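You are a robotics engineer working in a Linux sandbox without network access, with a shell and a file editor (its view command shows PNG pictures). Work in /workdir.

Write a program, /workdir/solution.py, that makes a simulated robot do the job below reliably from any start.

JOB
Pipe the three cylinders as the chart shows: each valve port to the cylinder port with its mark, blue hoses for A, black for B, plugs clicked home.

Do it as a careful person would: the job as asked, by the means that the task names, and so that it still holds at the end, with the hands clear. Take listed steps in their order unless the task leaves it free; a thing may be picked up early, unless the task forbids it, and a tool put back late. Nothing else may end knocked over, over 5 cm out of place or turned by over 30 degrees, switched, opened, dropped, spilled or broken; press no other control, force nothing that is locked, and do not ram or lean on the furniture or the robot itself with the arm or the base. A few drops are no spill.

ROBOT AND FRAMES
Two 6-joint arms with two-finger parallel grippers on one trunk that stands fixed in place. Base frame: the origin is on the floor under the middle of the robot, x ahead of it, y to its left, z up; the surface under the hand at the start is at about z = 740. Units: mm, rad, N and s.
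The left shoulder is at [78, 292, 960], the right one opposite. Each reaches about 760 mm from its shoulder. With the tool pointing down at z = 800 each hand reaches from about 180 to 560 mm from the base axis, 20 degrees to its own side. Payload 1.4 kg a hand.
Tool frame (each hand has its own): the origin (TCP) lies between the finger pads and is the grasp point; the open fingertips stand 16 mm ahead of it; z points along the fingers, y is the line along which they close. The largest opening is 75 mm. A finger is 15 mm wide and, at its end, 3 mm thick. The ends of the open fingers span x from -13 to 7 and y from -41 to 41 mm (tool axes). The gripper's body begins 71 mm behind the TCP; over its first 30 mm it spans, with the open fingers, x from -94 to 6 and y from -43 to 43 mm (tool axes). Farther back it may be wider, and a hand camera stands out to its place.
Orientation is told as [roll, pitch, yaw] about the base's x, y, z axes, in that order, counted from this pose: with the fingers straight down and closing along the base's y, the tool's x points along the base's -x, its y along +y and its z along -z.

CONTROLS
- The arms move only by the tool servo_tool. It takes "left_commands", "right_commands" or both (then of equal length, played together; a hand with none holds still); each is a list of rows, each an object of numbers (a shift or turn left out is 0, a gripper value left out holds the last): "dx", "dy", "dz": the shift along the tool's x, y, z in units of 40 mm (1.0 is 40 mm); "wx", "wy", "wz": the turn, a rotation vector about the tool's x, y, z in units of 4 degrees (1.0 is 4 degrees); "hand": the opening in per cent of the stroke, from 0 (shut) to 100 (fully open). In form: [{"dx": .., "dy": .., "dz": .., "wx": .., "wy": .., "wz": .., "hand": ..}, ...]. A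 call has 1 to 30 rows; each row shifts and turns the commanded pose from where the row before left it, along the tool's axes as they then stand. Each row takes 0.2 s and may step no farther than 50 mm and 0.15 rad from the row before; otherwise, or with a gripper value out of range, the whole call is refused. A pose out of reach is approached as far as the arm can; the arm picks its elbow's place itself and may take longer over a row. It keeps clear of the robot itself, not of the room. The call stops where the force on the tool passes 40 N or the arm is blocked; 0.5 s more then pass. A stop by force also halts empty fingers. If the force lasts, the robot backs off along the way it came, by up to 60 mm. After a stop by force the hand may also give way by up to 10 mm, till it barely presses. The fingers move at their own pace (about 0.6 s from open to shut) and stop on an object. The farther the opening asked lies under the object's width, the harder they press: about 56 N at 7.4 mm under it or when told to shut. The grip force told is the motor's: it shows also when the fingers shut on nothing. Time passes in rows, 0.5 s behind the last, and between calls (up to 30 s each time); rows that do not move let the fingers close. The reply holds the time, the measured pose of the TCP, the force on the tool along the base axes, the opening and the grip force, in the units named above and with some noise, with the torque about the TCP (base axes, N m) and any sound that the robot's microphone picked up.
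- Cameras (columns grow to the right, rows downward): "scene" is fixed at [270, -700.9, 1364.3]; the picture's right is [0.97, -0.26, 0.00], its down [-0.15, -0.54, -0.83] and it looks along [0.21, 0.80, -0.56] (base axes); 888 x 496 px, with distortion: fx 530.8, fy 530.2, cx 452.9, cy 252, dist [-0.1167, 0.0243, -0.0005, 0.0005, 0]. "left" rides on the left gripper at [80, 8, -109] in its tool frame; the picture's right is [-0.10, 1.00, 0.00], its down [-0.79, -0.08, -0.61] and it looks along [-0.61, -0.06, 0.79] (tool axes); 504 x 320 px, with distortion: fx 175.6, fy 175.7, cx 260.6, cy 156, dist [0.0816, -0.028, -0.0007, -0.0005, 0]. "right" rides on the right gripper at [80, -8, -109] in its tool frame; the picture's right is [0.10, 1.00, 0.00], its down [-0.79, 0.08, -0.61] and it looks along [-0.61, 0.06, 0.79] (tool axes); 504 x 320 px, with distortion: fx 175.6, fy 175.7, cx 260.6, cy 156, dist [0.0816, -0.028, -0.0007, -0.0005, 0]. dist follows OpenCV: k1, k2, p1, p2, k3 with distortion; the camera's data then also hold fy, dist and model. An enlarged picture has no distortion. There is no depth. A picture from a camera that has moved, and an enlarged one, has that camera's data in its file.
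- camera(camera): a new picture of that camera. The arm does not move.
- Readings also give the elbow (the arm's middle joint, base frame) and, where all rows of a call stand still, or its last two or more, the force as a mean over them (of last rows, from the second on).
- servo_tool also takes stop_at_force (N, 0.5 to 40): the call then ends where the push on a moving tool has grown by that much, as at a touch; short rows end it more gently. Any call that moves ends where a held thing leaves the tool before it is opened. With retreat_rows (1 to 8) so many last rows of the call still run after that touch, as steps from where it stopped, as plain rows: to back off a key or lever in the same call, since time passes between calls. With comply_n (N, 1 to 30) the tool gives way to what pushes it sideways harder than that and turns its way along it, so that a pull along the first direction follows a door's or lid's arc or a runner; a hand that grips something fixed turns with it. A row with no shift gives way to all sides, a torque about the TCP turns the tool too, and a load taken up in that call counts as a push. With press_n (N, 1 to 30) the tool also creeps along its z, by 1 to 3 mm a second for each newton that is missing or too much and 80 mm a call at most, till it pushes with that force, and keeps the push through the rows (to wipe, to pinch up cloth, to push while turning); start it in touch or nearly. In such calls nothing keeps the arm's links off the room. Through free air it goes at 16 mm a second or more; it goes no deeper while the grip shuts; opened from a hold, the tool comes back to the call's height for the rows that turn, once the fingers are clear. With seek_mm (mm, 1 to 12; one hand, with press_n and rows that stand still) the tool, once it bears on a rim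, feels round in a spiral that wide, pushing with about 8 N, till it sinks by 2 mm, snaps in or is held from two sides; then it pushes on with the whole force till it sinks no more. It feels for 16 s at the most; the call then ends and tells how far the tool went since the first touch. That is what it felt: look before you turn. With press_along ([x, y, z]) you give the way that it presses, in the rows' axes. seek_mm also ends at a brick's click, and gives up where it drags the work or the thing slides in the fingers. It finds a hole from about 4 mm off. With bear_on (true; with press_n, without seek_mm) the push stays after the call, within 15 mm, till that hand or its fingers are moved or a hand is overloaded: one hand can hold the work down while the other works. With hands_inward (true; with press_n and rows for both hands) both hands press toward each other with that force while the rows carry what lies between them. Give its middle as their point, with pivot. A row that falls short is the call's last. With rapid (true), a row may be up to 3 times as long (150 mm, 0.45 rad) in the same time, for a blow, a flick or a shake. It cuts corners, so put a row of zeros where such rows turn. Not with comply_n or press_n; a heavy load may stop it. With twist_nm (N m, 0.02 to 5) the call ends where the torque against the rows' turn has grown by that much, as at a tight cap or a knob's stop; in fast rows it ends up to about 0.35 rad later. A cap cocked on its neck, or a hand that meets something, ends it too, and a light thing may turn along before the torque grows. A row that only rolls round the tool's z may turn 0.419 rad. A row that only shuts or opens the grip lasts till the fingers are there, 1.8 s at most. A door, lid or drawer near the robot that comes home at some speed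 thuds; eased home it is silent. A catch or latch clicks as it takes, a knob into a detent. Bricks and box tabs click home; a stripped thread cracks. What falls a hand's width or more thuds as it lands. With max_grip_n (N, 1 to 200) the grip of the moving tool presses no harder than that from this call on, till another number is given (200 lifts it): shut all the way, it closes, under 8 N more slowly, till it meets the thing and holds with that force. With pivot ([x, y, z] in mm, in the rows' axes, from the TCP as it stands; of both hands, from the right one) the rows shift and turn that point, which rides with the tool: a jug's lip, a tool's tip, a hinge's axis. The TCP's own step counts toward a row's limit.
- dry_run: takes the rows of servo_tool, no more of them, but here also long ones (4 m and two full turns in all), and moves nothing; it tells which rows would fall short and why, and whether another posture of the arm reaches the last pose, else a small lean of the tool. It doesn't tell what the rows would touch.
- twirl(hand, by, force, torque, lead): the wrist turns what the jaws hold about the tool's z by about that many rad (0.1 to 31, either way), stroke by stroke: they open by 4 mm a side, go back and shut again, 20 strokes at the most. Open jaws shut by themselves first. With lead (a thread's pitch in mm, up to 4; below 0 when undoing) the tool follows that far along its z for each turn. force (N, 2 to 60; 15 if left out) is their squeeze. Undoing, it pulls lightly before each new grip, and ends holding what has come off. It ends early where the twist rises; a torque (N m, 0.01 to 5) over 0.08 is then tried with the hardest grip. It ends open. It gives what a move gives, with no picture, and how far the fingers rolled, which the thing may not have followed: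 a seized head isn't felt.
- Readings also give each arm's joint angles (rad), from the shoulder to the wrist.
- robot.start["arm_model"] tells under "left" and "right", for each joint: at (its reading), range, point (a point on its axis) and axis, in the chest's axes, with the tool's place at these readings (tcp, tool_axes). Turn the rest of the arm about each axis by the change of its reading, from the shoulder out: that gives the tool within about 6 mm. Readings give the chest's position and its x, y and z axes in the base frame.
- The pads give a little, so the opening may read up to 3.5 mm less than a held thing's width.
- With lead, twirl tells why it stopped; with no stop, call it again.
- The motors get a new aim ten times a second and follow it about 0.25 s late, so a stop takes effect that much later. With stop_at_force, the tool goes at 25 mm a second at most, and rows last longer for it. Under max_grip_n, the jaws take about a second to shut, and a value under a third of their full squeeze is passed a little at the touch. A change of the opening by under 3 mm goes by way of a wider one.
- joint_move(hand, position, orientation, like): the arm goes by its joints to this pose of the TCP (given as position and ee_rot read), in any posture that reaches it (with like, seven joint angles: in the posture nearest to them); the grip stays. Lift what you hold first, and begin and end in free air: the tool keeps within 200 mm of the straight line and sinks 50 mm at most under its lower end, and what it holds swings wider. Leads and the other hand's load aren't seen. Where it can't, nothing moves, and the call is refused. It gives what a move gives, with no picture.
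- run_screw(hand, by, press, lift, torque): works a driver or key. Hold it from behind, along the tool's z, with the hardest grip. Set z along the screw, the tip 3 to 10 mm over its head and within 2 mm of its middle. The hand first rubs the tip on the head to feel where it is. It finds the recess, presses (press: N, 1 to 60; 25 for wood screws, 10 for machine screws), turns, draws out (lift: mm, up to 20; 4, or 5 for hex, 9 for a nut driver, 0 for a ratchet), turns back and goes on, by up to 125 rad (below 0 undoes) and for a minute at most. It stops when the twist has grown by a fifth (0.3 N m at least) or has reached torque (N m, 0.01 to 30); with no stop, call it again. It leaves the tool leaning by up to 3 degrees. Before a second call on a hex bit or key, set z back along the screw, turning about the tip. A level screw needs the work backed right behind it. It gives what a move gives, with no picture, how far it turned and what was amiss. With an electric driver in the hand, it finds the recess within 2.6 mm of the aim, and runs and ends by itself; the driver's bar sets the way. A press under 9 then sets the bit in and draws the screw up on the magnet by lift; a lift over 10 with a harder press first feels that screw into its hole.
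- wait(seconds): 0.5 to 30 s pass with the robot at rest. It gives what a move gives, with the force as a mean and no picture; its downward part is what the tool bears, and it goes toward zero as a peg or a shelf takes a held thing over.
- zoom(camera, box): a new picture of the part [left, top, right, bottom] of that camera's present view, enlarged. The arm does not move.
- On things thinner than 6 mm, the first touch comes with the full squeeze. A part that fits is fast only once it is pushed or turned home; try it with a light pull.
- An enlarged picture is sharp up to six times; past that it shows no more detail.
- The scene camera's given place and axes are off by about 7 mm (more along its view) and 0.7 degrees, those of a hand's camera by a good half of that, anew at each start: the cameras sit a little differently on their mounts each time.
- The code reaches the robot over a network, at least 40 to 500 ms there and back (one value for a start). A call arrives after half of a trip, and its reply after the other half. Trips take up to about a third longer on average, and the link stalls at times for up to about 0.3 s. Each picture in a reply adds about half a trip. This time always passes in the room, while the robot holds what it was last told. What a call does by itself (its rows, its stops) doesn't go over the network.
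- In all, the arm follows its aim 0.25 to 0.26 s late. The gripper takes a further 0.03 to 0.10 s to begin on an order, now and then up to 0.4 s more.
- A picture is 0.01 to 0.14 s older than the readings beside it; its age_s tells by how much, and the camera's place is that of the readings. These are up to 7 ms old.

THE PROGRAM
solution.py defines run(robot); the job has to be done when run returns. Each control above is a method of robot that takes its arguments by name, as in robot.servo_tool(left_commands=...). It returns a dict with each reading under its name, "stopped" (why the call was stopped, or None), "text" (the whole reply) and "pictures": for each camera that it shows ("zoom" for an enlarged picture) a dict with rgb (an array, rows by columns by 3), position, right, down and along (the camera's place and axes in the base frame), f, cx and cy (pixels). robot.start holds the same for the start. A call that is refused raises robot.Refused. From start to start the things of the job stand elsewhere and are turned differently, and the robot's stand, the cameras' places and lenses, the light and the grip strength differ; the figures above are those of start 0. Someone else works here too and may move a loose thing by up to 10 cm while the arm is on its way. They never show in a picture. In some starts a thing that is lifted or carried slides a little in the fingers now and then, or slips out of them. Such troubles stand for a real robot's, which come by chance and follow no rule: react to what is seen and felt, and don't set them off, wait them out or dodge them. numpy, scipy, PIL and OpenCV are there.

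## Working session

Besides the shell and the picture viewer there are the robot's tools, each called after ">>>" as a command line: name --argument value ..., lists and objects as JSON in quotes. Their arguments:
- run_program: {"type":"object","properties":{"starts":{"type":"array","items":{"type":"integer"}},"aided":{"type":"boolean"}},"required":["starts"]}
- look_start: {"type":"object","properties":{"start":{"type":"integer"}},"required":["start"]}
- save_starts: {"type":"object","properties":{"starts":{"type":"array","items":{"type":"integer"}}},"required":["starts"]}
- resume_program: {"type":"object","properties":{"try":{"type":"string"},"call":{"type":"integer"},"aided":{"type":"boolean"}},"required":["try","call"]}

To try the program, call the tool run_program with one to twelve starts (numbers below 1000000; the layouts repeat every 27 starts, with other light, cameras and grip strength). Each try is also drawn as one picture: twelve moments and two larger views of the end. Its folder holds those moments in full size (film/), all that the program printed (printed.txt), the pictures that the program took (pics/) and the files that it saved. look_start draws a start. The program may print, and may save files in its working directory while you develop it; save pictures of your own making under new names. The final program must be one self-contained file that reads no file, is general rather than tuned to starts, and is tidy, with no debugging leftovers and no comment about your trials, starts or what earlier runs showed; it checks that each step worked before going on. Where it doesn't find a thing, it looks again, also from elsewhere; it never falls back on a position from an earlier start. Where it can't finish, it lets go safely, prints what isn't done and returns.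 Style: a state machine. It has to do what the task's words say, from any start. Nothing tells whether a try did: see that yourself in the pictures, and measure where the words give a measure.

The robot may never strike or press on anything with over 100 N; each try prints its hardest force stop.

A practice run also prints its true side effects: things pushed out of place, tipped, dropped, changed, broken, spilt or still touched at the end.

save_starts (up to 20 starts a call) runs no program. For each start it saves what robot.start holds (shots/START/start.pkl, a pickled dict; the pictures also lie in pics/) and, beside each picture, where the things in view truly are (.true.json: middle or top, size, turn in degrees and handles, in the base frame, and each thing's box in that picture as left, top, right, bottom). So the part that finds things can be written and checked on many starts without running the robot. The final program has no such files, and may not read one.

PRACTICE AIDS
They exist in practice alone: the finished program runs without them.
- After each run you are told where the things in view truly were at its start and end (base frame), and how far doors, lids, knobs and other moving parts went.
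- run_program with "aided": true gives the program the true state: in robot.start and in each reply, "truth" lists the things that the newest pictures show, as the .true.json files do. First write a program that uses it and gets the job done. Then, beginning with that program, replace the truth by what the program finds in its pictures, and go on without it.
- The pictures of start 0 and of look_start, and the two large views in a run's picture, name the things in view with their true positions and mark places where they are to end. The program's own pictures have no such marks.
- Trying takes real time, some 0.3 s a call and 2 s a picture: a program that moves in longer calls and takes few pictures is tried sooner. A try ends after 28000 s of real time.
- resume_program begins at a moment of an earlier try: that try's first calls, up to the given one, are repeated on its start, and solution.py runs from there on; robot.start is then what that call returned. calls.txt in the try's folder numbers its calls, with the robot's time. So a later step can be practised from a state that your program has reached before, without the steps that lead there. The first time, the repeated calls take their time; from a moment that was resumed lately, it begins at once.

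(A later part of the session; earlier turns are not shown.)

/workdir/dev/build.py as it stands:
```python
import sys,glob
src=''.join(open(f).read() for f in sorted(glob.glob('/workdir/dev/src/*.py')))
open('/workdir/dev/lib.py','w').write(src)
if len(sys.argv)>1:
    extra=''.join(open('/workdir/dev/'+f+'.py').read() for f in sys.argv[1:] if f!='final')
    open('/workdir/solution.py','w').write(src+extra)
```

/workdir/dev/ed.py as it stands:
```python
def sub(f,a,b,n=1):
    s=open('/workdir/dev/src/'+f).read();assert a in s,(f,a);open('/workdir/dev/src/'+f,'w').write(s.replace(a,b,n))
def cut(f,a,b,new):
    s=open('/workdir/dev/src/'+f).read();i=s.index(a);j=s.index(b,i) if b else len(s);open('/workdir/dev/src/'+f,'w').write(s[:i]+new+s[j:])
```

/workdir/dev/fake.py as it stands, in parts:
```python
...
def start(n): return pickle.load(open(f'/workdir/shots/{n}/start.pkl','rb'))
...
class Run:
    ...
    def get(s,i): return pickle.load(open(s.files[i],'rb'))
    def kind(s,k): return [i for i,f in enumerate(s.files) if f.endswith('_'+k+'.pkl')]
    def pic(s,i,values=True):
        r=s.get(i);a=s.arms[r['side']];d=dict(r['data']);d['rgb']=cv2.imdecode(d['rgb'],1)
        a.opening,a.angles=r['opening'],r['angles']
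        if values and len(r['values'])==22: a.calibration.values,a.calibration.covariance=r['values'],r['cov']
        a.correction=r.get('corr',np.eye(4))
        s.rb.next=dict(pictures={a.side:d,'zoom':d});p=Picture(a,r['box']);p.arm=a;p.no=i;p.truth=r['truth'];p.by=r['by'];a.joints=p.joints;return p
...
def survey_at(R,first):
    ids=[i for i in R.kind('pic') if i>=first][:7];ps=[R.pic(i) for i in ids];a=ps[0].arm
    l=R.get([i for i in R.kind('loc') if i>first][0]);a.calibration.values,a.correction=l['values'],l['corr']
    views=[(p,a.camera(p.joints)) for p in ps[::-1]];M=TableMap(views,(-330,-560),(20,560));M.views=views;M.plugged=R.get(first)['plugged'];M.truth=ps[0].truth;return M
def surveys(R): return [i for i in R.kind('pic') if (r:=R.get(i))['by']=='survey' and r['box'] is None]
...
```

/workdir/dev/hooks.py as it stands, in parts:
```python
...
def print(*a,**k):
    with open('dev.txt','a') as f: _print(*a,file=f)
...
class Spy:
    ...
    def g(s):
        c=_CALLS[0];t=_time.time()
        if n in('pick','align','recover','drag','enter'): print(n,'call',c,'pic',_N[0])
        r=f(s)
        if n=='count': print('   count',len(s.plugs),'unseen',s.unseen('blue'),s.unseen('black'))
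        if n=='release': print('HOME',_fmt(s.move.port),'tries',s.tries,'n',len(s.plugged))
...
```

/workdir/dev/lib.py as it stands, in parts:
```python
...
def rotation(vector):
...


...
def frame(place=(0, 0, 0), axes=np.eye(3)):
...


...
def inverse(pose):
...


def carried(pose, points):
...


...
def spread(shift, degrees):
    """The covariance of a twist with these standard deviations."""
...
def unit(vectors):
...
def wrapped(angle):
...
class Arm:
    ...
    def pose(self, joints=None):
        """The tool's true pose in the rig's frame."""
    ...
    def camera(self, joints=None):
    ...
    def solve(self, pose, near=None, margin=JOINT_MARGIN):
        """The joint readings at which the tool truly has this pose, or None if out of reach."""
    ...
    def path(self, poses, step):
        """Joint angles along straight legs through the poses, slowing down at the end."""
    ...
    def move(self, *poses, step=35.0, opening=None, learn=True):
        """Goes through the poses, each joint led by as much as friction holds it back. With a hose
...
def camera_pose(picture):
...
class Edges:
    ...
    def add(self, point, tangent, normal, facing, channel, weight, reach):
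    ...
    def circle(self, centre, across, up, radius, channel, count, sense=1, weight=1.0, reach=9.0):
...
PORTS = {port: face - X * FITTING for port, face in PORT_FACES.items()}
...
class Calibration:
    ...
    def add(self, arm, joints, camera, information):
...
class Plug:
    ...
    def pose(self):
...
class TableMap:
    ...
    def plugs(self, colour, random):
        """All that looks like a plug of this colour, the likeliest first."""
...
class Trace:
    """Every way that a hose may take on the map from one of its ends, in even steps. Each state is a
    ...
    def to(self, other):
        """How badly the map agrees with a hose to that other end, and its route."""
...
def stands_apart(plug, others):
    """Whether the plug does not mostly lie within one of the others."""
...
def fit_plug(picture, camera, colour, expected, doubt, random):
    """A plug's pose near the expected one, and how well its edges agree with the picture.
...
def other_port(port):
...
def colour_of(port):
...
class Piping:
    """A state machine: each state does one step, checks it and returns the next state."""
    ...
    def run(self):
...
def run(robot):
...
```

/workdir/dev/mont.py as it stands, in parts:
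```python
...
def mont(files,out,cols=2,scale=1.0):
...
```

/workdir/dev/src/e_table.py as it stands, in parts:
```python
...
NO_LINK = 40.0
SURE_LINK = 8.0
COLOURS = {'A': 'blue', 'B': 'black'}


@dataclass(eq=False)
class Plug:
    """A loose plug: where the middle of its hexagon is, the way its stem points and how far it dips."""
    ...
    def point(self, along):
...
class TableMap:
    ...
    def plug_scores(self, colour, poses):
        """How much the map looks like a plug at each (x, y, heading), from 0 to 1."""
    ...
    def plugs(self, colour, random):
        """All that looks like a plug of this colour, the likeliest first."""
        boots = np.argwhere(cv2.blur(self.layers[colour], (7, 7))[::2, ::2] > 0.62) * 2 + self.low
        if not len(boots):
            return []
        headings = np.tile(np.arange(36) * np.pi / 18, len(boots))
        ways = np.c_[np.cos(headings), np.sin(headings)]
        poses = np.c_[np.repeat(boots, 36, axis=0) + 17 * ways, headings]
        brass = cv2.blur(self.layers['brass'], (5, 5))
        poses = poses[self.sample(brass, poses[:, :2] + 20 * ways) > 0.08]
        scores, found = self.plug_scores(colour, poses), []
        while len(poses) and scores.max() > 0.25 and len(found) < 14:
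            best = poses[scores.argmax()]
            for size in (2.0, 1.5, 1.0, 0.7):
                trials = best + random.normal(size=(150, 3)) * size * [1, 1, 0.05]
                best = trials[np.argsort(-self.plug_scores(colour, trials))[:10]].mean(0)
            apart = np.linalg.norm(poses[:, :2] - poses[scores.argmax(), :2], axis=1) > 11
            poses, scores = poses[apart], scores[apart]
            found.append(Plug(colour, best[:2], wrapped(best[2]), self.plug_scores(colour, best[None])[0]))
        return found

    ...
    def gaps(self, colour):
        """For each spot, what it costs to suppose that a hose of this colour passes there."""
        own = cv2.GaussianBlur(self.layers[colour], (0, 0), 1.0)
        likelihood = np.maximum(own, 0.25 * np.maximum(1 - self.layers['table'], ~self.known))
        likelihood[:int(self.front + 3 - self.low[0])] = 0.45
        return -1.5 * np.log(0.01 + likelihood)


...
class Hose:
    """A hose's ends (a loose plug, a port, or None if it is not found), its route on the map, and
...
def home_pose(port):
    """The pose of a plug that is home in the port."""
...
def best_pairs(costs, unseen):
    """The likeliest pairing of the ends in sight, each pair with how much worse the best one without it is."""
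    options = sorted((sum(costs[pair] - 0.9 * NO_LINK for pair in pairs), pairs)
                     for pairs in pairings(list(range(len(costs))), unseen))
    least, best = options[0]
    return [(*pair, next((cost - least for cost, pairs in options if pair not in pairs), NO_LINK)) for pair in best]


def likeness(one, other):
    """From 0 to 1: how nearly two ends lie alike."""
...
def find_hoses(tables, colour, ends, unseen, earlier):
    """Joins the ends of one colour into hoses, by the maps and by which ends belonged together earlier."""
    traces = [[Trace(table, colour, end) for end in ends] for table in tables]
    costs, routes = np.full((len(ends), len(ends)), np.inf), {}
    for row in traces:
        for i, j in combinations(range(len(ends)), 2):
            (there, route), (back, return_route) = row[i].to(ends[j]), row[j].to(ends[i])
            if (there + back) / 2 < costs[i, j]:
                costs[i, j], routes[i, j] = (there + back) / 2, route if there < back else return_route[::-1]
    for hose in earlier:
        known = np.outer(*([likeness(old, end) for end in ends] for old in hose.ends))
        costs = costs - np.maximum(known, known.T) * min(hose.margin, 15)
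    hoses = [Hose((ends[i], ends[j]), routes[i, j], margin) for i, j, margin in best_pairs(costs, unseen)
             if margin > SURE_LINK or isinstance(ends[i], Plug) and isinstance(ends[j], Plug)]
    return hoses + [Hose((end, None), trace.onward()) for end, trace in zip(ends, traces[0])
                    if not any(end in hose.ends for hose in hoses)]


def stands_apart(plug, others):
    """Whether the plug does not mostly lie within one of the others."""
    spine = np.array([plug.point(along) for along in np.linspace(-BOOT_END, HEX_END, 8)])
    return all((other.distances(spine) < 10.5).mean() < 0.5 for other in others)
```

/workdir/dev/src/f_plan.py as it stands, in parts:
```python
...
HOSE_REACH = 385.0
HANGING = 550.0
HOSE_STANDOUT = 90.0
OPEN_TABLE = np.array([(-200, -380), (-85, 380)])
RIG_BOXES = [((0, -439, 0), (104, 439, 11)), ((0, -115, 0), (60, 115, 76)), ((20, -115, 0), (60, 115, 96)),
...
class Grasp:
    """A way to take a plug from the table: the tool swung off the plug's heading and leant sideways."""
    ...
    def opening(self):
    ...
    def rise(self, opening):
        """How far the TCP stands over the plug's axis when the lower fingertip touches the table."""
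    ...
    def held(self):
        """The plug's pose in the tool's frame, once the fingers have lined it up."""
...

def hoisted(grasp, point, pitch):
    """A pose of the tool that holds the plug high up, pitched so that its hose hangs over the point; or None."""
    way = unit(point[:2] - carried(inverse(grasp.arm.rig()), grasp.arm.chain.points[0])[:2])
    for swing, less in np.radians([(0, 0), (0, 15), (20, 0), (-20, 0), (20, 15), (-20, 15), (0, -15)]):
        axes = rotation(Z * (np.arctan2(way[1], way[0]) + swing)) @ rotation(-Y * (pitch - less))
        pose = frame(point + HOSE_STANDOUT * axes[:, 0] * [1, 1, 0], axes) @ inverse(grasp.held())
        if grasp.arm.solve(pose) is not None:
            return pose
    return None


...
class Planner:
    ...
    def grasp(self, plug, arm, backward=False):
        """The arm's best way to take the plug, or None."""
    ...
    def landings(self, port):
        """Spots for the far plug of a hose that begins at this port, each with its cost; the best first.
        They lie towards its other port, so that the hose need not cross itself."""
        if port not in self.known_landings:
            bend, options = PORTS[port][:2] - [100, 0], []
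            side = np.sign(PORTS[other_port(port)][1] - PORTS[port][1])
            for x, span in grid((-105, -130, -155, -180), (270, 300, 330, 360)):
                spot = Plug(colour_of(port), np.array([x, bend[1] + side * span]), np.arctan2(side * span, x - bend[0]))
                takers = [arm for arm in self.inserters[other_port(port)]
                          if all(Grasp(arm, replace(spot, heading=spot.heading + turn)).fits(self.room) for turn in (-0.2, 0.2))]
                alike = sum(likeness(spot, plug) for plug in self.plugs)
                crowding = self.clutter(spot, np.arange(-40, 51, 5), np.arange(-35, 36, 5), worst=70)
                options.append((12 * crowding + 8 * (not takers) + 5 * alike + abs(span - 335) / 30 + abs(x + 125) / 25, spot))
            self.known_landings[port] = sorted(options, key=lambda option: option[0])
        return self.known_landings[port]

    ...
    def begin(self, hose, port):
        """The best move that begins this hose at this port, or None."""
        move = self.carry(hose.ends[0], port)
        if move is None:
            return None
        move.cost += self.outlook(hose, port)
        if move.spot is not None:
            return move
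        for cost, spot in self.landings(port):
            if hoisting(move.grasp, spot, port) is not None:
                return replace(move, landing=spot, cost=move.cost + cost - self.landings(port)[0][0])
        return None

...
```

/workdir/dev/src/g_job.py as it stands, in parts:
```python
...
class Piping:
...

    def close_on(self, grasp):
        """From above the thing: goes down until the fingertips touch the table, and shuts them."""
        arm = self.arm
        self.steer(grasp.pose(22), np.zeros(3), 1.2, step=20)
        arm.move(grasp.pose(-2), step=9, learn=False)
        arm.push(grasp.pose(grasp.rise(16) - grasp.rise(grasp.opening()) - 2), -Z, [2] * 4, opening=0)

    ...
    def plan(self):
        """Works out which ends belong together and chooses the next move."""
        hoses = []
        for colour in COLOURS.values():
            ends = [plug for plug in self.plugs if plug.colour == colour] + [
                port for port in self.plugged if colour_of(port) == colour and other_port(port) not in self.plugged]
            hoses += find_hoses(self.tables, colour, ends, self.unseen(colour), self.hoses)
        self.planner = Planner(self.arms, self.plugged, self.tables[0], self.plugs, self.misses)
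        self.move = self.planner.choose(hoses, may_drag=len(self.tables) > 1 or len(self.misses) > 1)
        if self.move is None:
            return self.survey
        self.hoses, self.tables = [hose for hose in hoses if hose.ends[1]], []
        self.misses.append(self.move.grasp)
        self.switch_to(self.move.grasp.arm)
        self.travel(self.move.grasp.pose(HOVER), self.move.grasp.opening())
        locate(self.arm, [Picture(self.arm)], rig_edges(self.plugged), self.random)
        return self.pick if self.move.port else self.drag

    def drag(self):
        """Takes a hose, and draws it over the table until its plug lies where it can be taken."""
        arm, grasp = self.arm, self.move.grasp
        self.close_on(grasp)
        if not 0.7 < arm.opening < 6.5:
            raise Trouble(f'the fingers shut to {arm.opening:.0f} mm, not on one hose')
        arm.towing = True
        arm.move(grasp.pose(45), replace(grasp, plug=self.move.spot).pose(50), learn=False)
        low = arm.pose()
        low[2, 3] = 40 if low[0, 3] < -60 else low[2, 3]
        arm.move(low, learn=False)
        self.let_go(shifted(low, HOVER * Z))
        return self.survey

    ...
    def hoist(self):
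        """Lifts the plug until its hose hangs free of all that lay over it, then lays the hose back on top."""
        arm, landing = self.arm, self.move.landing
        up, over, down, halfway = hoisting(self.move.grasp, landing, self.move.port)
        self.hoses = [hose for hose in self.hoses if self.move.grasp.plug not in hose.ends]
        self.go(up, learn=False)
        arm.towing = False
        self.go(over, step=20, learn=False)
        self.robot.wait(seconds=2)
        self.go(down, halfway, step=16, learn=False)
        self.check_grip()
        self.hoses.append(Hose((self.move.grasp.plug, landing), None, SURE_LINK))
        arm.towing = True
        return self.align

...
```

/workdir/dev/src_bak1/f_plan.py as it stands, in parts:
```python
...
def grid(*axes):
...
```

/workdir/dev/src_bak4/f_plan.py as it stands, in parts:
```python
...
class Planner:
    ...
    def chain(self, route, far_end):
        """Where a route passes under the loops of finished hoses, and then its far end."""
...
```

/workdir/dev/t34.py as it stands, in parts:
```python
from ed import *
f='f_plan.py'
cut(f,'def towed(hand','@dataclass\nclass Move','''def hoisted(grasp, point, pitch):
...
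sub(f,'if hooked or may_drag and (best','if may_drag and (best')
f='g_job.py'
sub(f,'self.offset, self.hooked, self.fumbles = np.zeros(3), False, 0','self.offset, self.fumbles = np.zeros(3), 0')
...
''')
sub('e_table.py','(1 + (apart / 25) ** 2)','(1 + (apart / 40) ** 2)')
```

View /workdir/v/a.png

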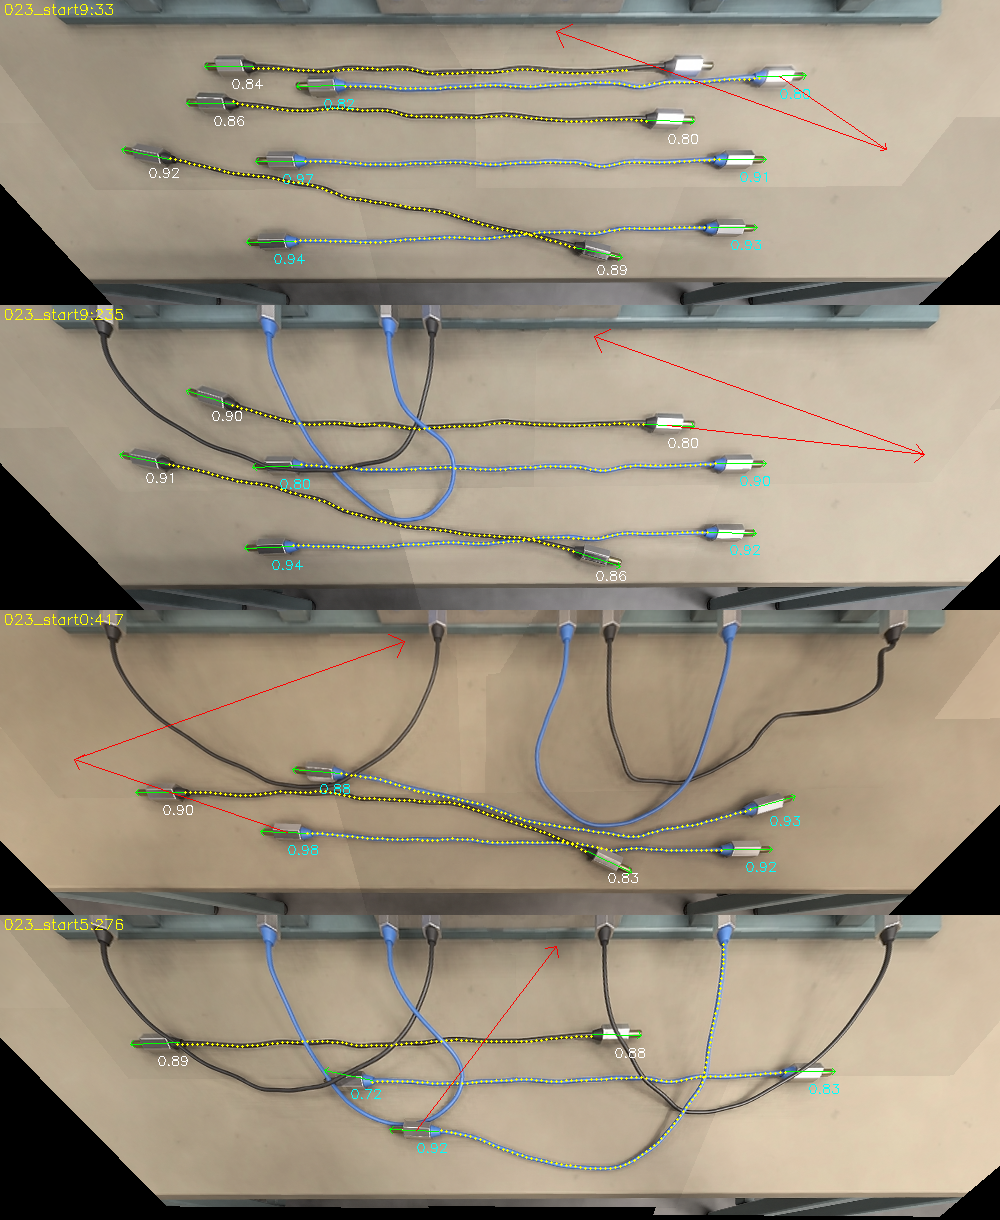

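```bash
cd /workdir/dev; cat > one.py <<'E'

_cf=Piping.confirm
def confirm(s):
    r=_cf(s);return None if len(s.plugged)>=4 else r
Piping.confirm=confirm
MAX_TROUBLES=3
E
cat > scene.py <<'E'

_go=Piping.go
def go(s,*p,**k):
    _go(s,*p,**k)
    if _sys._getframe(1).f_code.co_name=='hoist': s.robot.camera(camera='scene');s.robot.camera(camera='left' if s.arm.side=='right' else 'right');print('   hoist',_CALLS[0],(s.arm.pose()@s.held)[:3,3],(s.arm.pose()-p[-1])[:3,3])
Piping.go=go
E
python3 build.py hooks one scene
```

```text
(no output)
```

>>> run_program --starts '[9,5]' --aided true

```text
start 9: the program ran to its end; ended at 399 s after 257 calls; force stops 0; side effects: none; picture: runs/024_start9/film.png
truly, at the start (base frame, mm): blue air hose middle [253.0, -151.0, 743.0]; blue hose plug middle [246.0, 77.0, 748.0], turned 2.0 degrees; blue hose plug middle [259.0, -380.0, 748.0], turned 180.0 degrees; black air hose middle [288.0, -25.0, 744.0]; black hose plug middle [333.0, 199.0, 748.0], turned -11.0 degrees; black hose plug middle [235.0, -247.0, 748.0], turned 165.0 degrees; blue air hose middle [327.0, -160.0, 743.0]; blue hose plug middle [327.0, 68.0, 748.0], turned 0.0 degrees; blue hose plug middle [327.0, -389.0, 748.0], turned -180.0 degrees; black air hose middle [376.0, -91.0, 743.0]; black hose plug middle [384.0, 137.0, 748.0], turned -2.0 degrees; black hose plug middle [368.0, -320.0, 748.0], turned 178.0 degrees; blue air hose middle [406.0, -200.0, 743.0]; blue hose plug middle [402.0, 29.0, 748.0], turned 1.0 degrees; blue hose plug middle [410.0, -428.0, 748.0], turned -179.0 degrees; black air hose middle [421.0, -110.0, 743.0]
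truly, at the end (base frame, mm): blue air hose middle [251.0, -151.0, 743.0]; blue hose plug middle [246.0, 77.0, 748.0], turned 2.0 degrees; blue hose plug middle [258.0, -380.0, 748.0], turned -176.0 degrees; black air hose middle [288.0, -25.0, 744.0]; black hose plug middle [333.0, 199.0, 748.0], turned -11.0 degrees; black hose plug middle [235.0, -247.0, 748.0], turned 165.0 degrees; blue air hose middle [331.0, -160.0, 743.0]; blue hose plug middle [327.0, 68.0, 748.0], turned 0.0 degrees; blue hose plug middle [350.0, -387.0, 748.0], turned -172.0 degrees; black air hose middle [376.0, -91.0, 743.0]; black hose plug middle [384.0, 137.0, 748.0], turned -2.0 degrees; black hose plug middle [368.0, -320.0, 748.0], turned 178.0 degrees; blue air hose middle [329.0, -274.0, 765.0]; blue hose plug middle [445.0, -350.0, 790.0], turned -90.0 degrees; blue hose plug middle [445.0, -207.0, 790.0], turned -90.0 degrees; black air hose middle [342.0, -370.0, 764.0]
4 plugged

start 5: the program ran to its end; ended at 927 s after 500 calls; force stops 0; side effects: none; picture: runs/024_start5/film.png
truly, at the start (base frame, mm): blue air hose middle [306.0, -129.0, 743.0]; blue hose plug middle [323.0, 99.0, 748.0], turned -4.0 degrees; blue hose plug middle [289.0, -357.0, 748.0], turned 176.0 degrees; black air hose middle [347.0, 45.0, 743.0]; black hose plug middle [347.0, 273.0, 748.0], turned 0.0 degrees; black hose plug middle [346.0, -184.0, 748.0], turned 180.0 degrees; blue air hose middle [375.0, -79.0, 743.0]; blue hose plug middle [372.0, 150.0, 748.0], turned 1.0 degrees; blue hose plug middle [378.0, -307.0, 748.0], turned -179.0 degrees; black air hose middle [414.0, 111.0, 743.0]; black hose plug middle [409.0, 340.0, 748.0], turned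 1.0 degrees; black hose plug middle [418.0, -117.0, 748.0], turned -179.0 degrees; blue air hose middle [454.0, -88.0, 743.0]; blue hose plug middle [431.0, 139.0, 748.0], turned 6.0 degrees; blue hose plug middle [477.0, -315.0, 748.0], turned -174.0 degrees; black air hose middle [473.0, 29.0, 743.0]
truly, at the end (base frame, mm): blue air hose middle [306.0, -129.0, 743.0]; blue hose plug middle [323.0, 99.0, 748.0], turned -4.0 degrees; blue hose plug middle [289.0, -357.0, 748.0], turned 176.0 degrees; black air hose middle [312.0, 297.0, 723.0]; black hose plug middle [238.0, 276.0, 545.0], turned 48.0 degrees; black hose plug middle [494.0, 345.0, 790.0], turned -89.0 degrees; blue air hose middle [377.0, -79.0, 743.0]; blue hose plug middle [372.0, 150.0, 748.0], turned 4.0 degrees; blue hose plug middle [378.0, -307.0, 748.0], turned -179.0 degrees; black air hose middle [396.0, 44.0, 743.0]; black hose plug middle [410.0, 271.0, 748.0], turned -4.0 degrees; black hose plug middle [428.0, -178.0, 748.0], turned -161.0 degrees; blue air hose middle [395.0, 191.0, 765.0]; blue hose plug middle [495.0, 95.0, 790.0], turned -90.0 degrees; blue hose plug middle [495.0, 200.0, 790.0], turned -90.0 degrees; black air hose middle [312.0, 118.0, 724.0]
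4 plugged
```

```bash
cd /workdir/dev; python3 st.py 024; grep "^PLAN\|hoist\|^HOME\|^[a-z_]*: \|   !" ../runs/024_start5/dev.txt | cut -c1-150 | head -60; ls ../runs/024_start9/pics | grep -v json | grep scene
```

```text
024_start5 v1B - D [drag: fingers shut to 0 mm, not on one hose] - Dx2 c1B v1A - D [drag: fingers shut to 0 mm, not on one hose] - D c1A calls 500 real 1082
024_start9 v3B c3B v3A c3A calls 257 real 461
PLAN 8s left bla(-54,257,93|0.84) sw 0 ln 0 gc 0.0 -> v1B None c 5 land bla(-130,417,93|0.00) pic 48
   hoist 69 [-64.1 252.1 536.3] [  2.5  -2.2 -13.1]
   hoist 72 [-105.6  422.   545.5] [ 2.3 -3.  -4.2]
   hoist 76 [-34.6 221.5 324. ] [-1.2 -2.2 -5.8]
HOME v1B tries 0 n 1
PLAN none 1 pic 84
PLAN 0s left (-107,193,90|0.00) sw 180 ln 0 gc 0.0 -> DRAG (-90,113,90|0.00) c 1  pic 107
drag: the fingers shut to 0 mm, not on one hose
PLAN none 1 pic 134
PLAN 1s left (-108,296,85|0.00) sw 0 ln 0 gc 0.0 -> DRAG (-90,216,85|0.00) c 1  pic 163
PLAN 1s left (-174,191,91|0.00) sw 180 ln 0 gc 0.0 -> DRAG (-190,111,91|0.00) c 1  pic 184
PLAN 0s left bla(-173,-253,-93|0.83) sw -12 ln 12 gc 9.3 -> c1B None c 9  pic 209
   ! 270 servo_tool stopped in row 10 (left hand): the arm was blocked; the commanded pose is n []
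HOME c1B tries 0 n 2
PLAN 15s left blu(-88,137,97|0.95) sw -24 ln -0 gc 2.5 -> v1A None c 7 land blu(-130,425,93|0.00) pic 253
   hoist 315 [-62.9 123.  536.5] [  5.8  -3.5 -13.1]
   hoist 318 [-101.3  435.7  536.2] [  6.9   2.  -13.3]
   hoist 322 [-31.9 252.7 322.1] [ 0.7  1.1 -7.7]
HOME v1A tries 0 n 3
PLAN none 1 pic 297
PLAN 1s left (-85,355,11|0.00) sw 0 ln 0 gc 0.0 -> DRAG (-140,355,11|0.00) c 1  pic 318
drag: the fingers shut to 0 mm, not on one hose
PLAN none 1 pic 345
PLAN 2s left (-142,323,48|0.00) sw 0 ln 0 gc 0.0 -> DRAG (-190,283,48|0.00) c 1  pic 370
PLAN 0s left blu(-51,368,18|0.76) sw 0 ln -22 gc 6.9 -> c1A None c 7  pic 399
   ! 493 servo_tool stopped in row 10 (left hand): the arm was blocked; the commanded pose is n []
HOME c1A tries 0 n 4
000_scene.png
082_scene.png
087_scene.png
092_scene.png
207_scene.png
210_scene.png
214_scene.png
```

```bash
cd /workdir/dev; cat > sc.py <<'E'
import sys,glob,cv2
from mont import mont
# sc.py run[:first:count] scene pictures
ims=[]
for a in sys.argv[1:]:
    p=a.split(':');fs=sorted(glob.glob('/workdir/runs/%s/pics/*_scene.png'%p[0]))[1:]
    if len(p)>1: fs=fs[int(p[1]):int(p[1])+int(p[2])]
    for f in fs:
        im=cv2.imread(f)[:,120:600].copy();cv2.putText(im,f.split('/')[-1],(3,14),0,.5,(0,255,255),1);ims.append(im)
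mont(ims,'/workdir/v/a.png',3)
E
python3 sc.py 024_start5; python3 pl.py 024_start5:84 024_start5:184 024_start5:297 024_start9:999 >/dev/null; cp ../v/a.png ../v/b.png; python3 sc.py 024_start5
```

```text
(no output)
```

View /workdir/v/a.png

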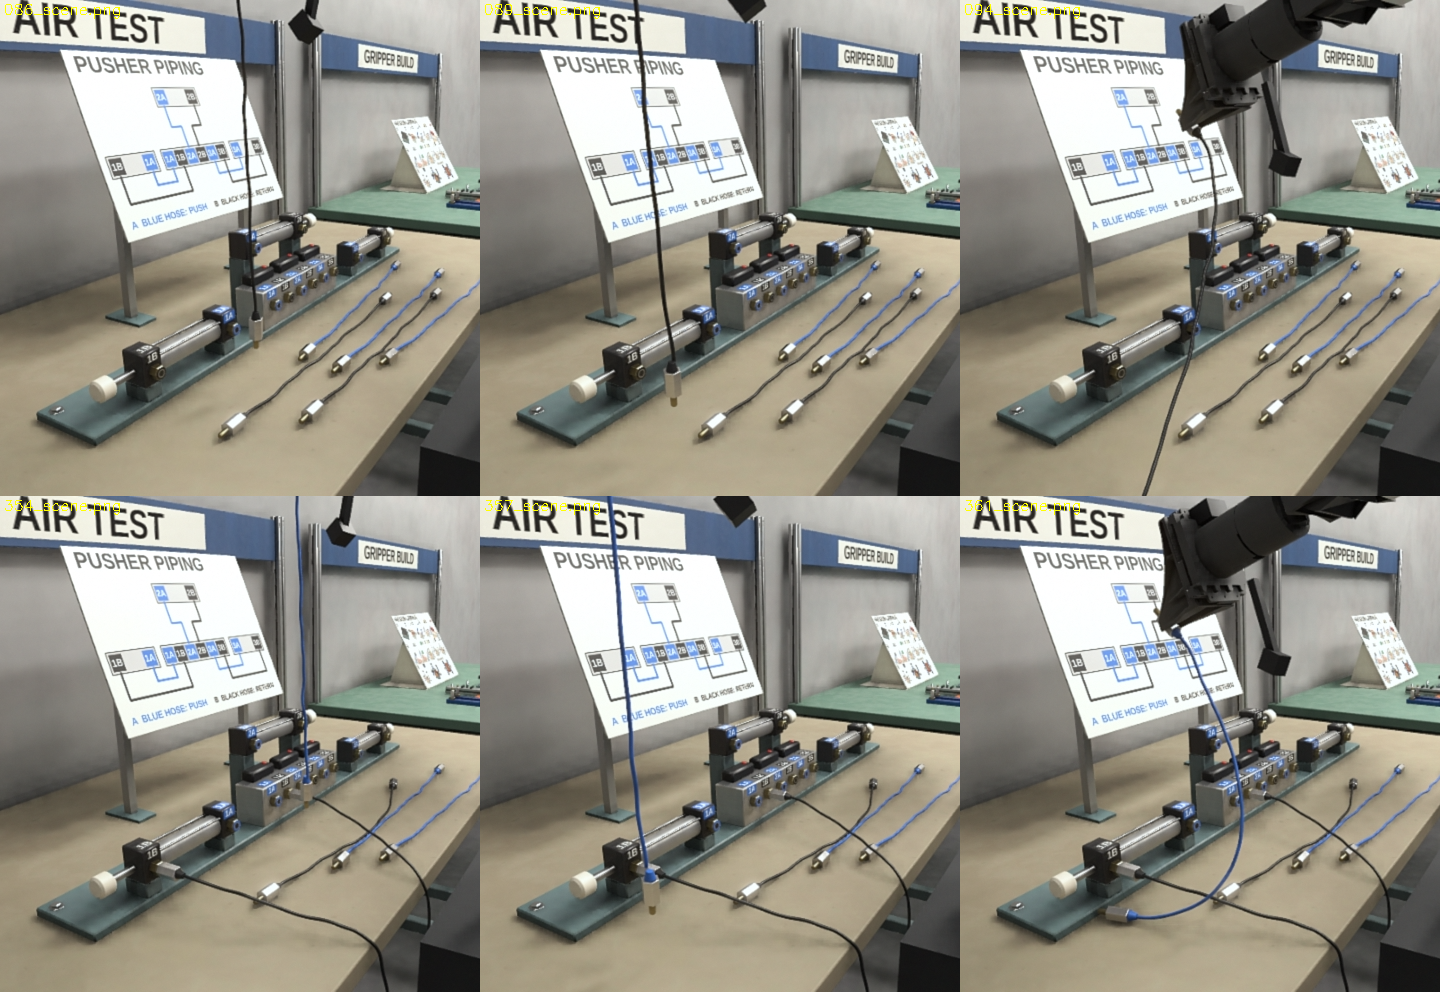

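View /workdir/v/b.png

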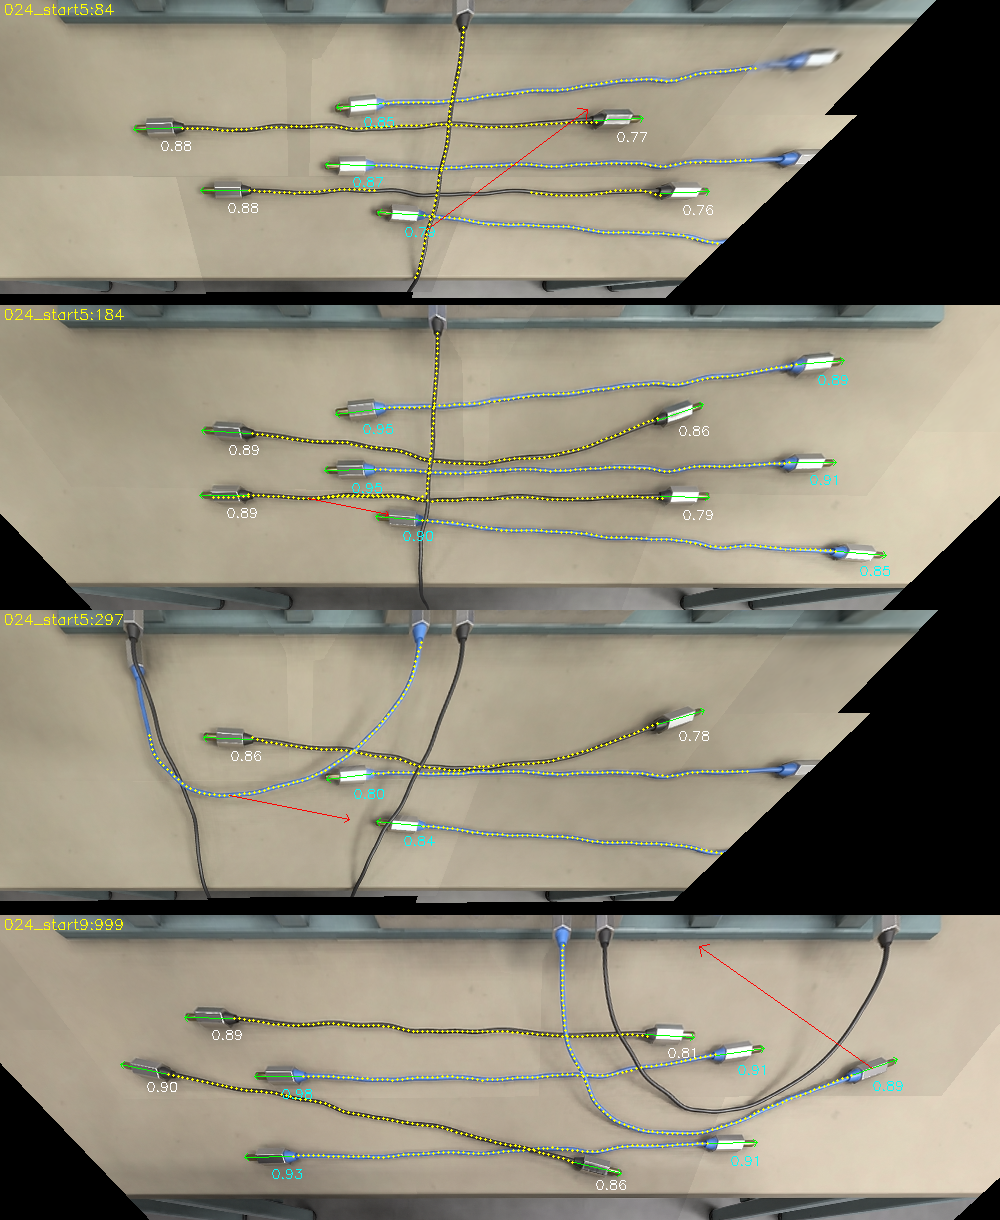

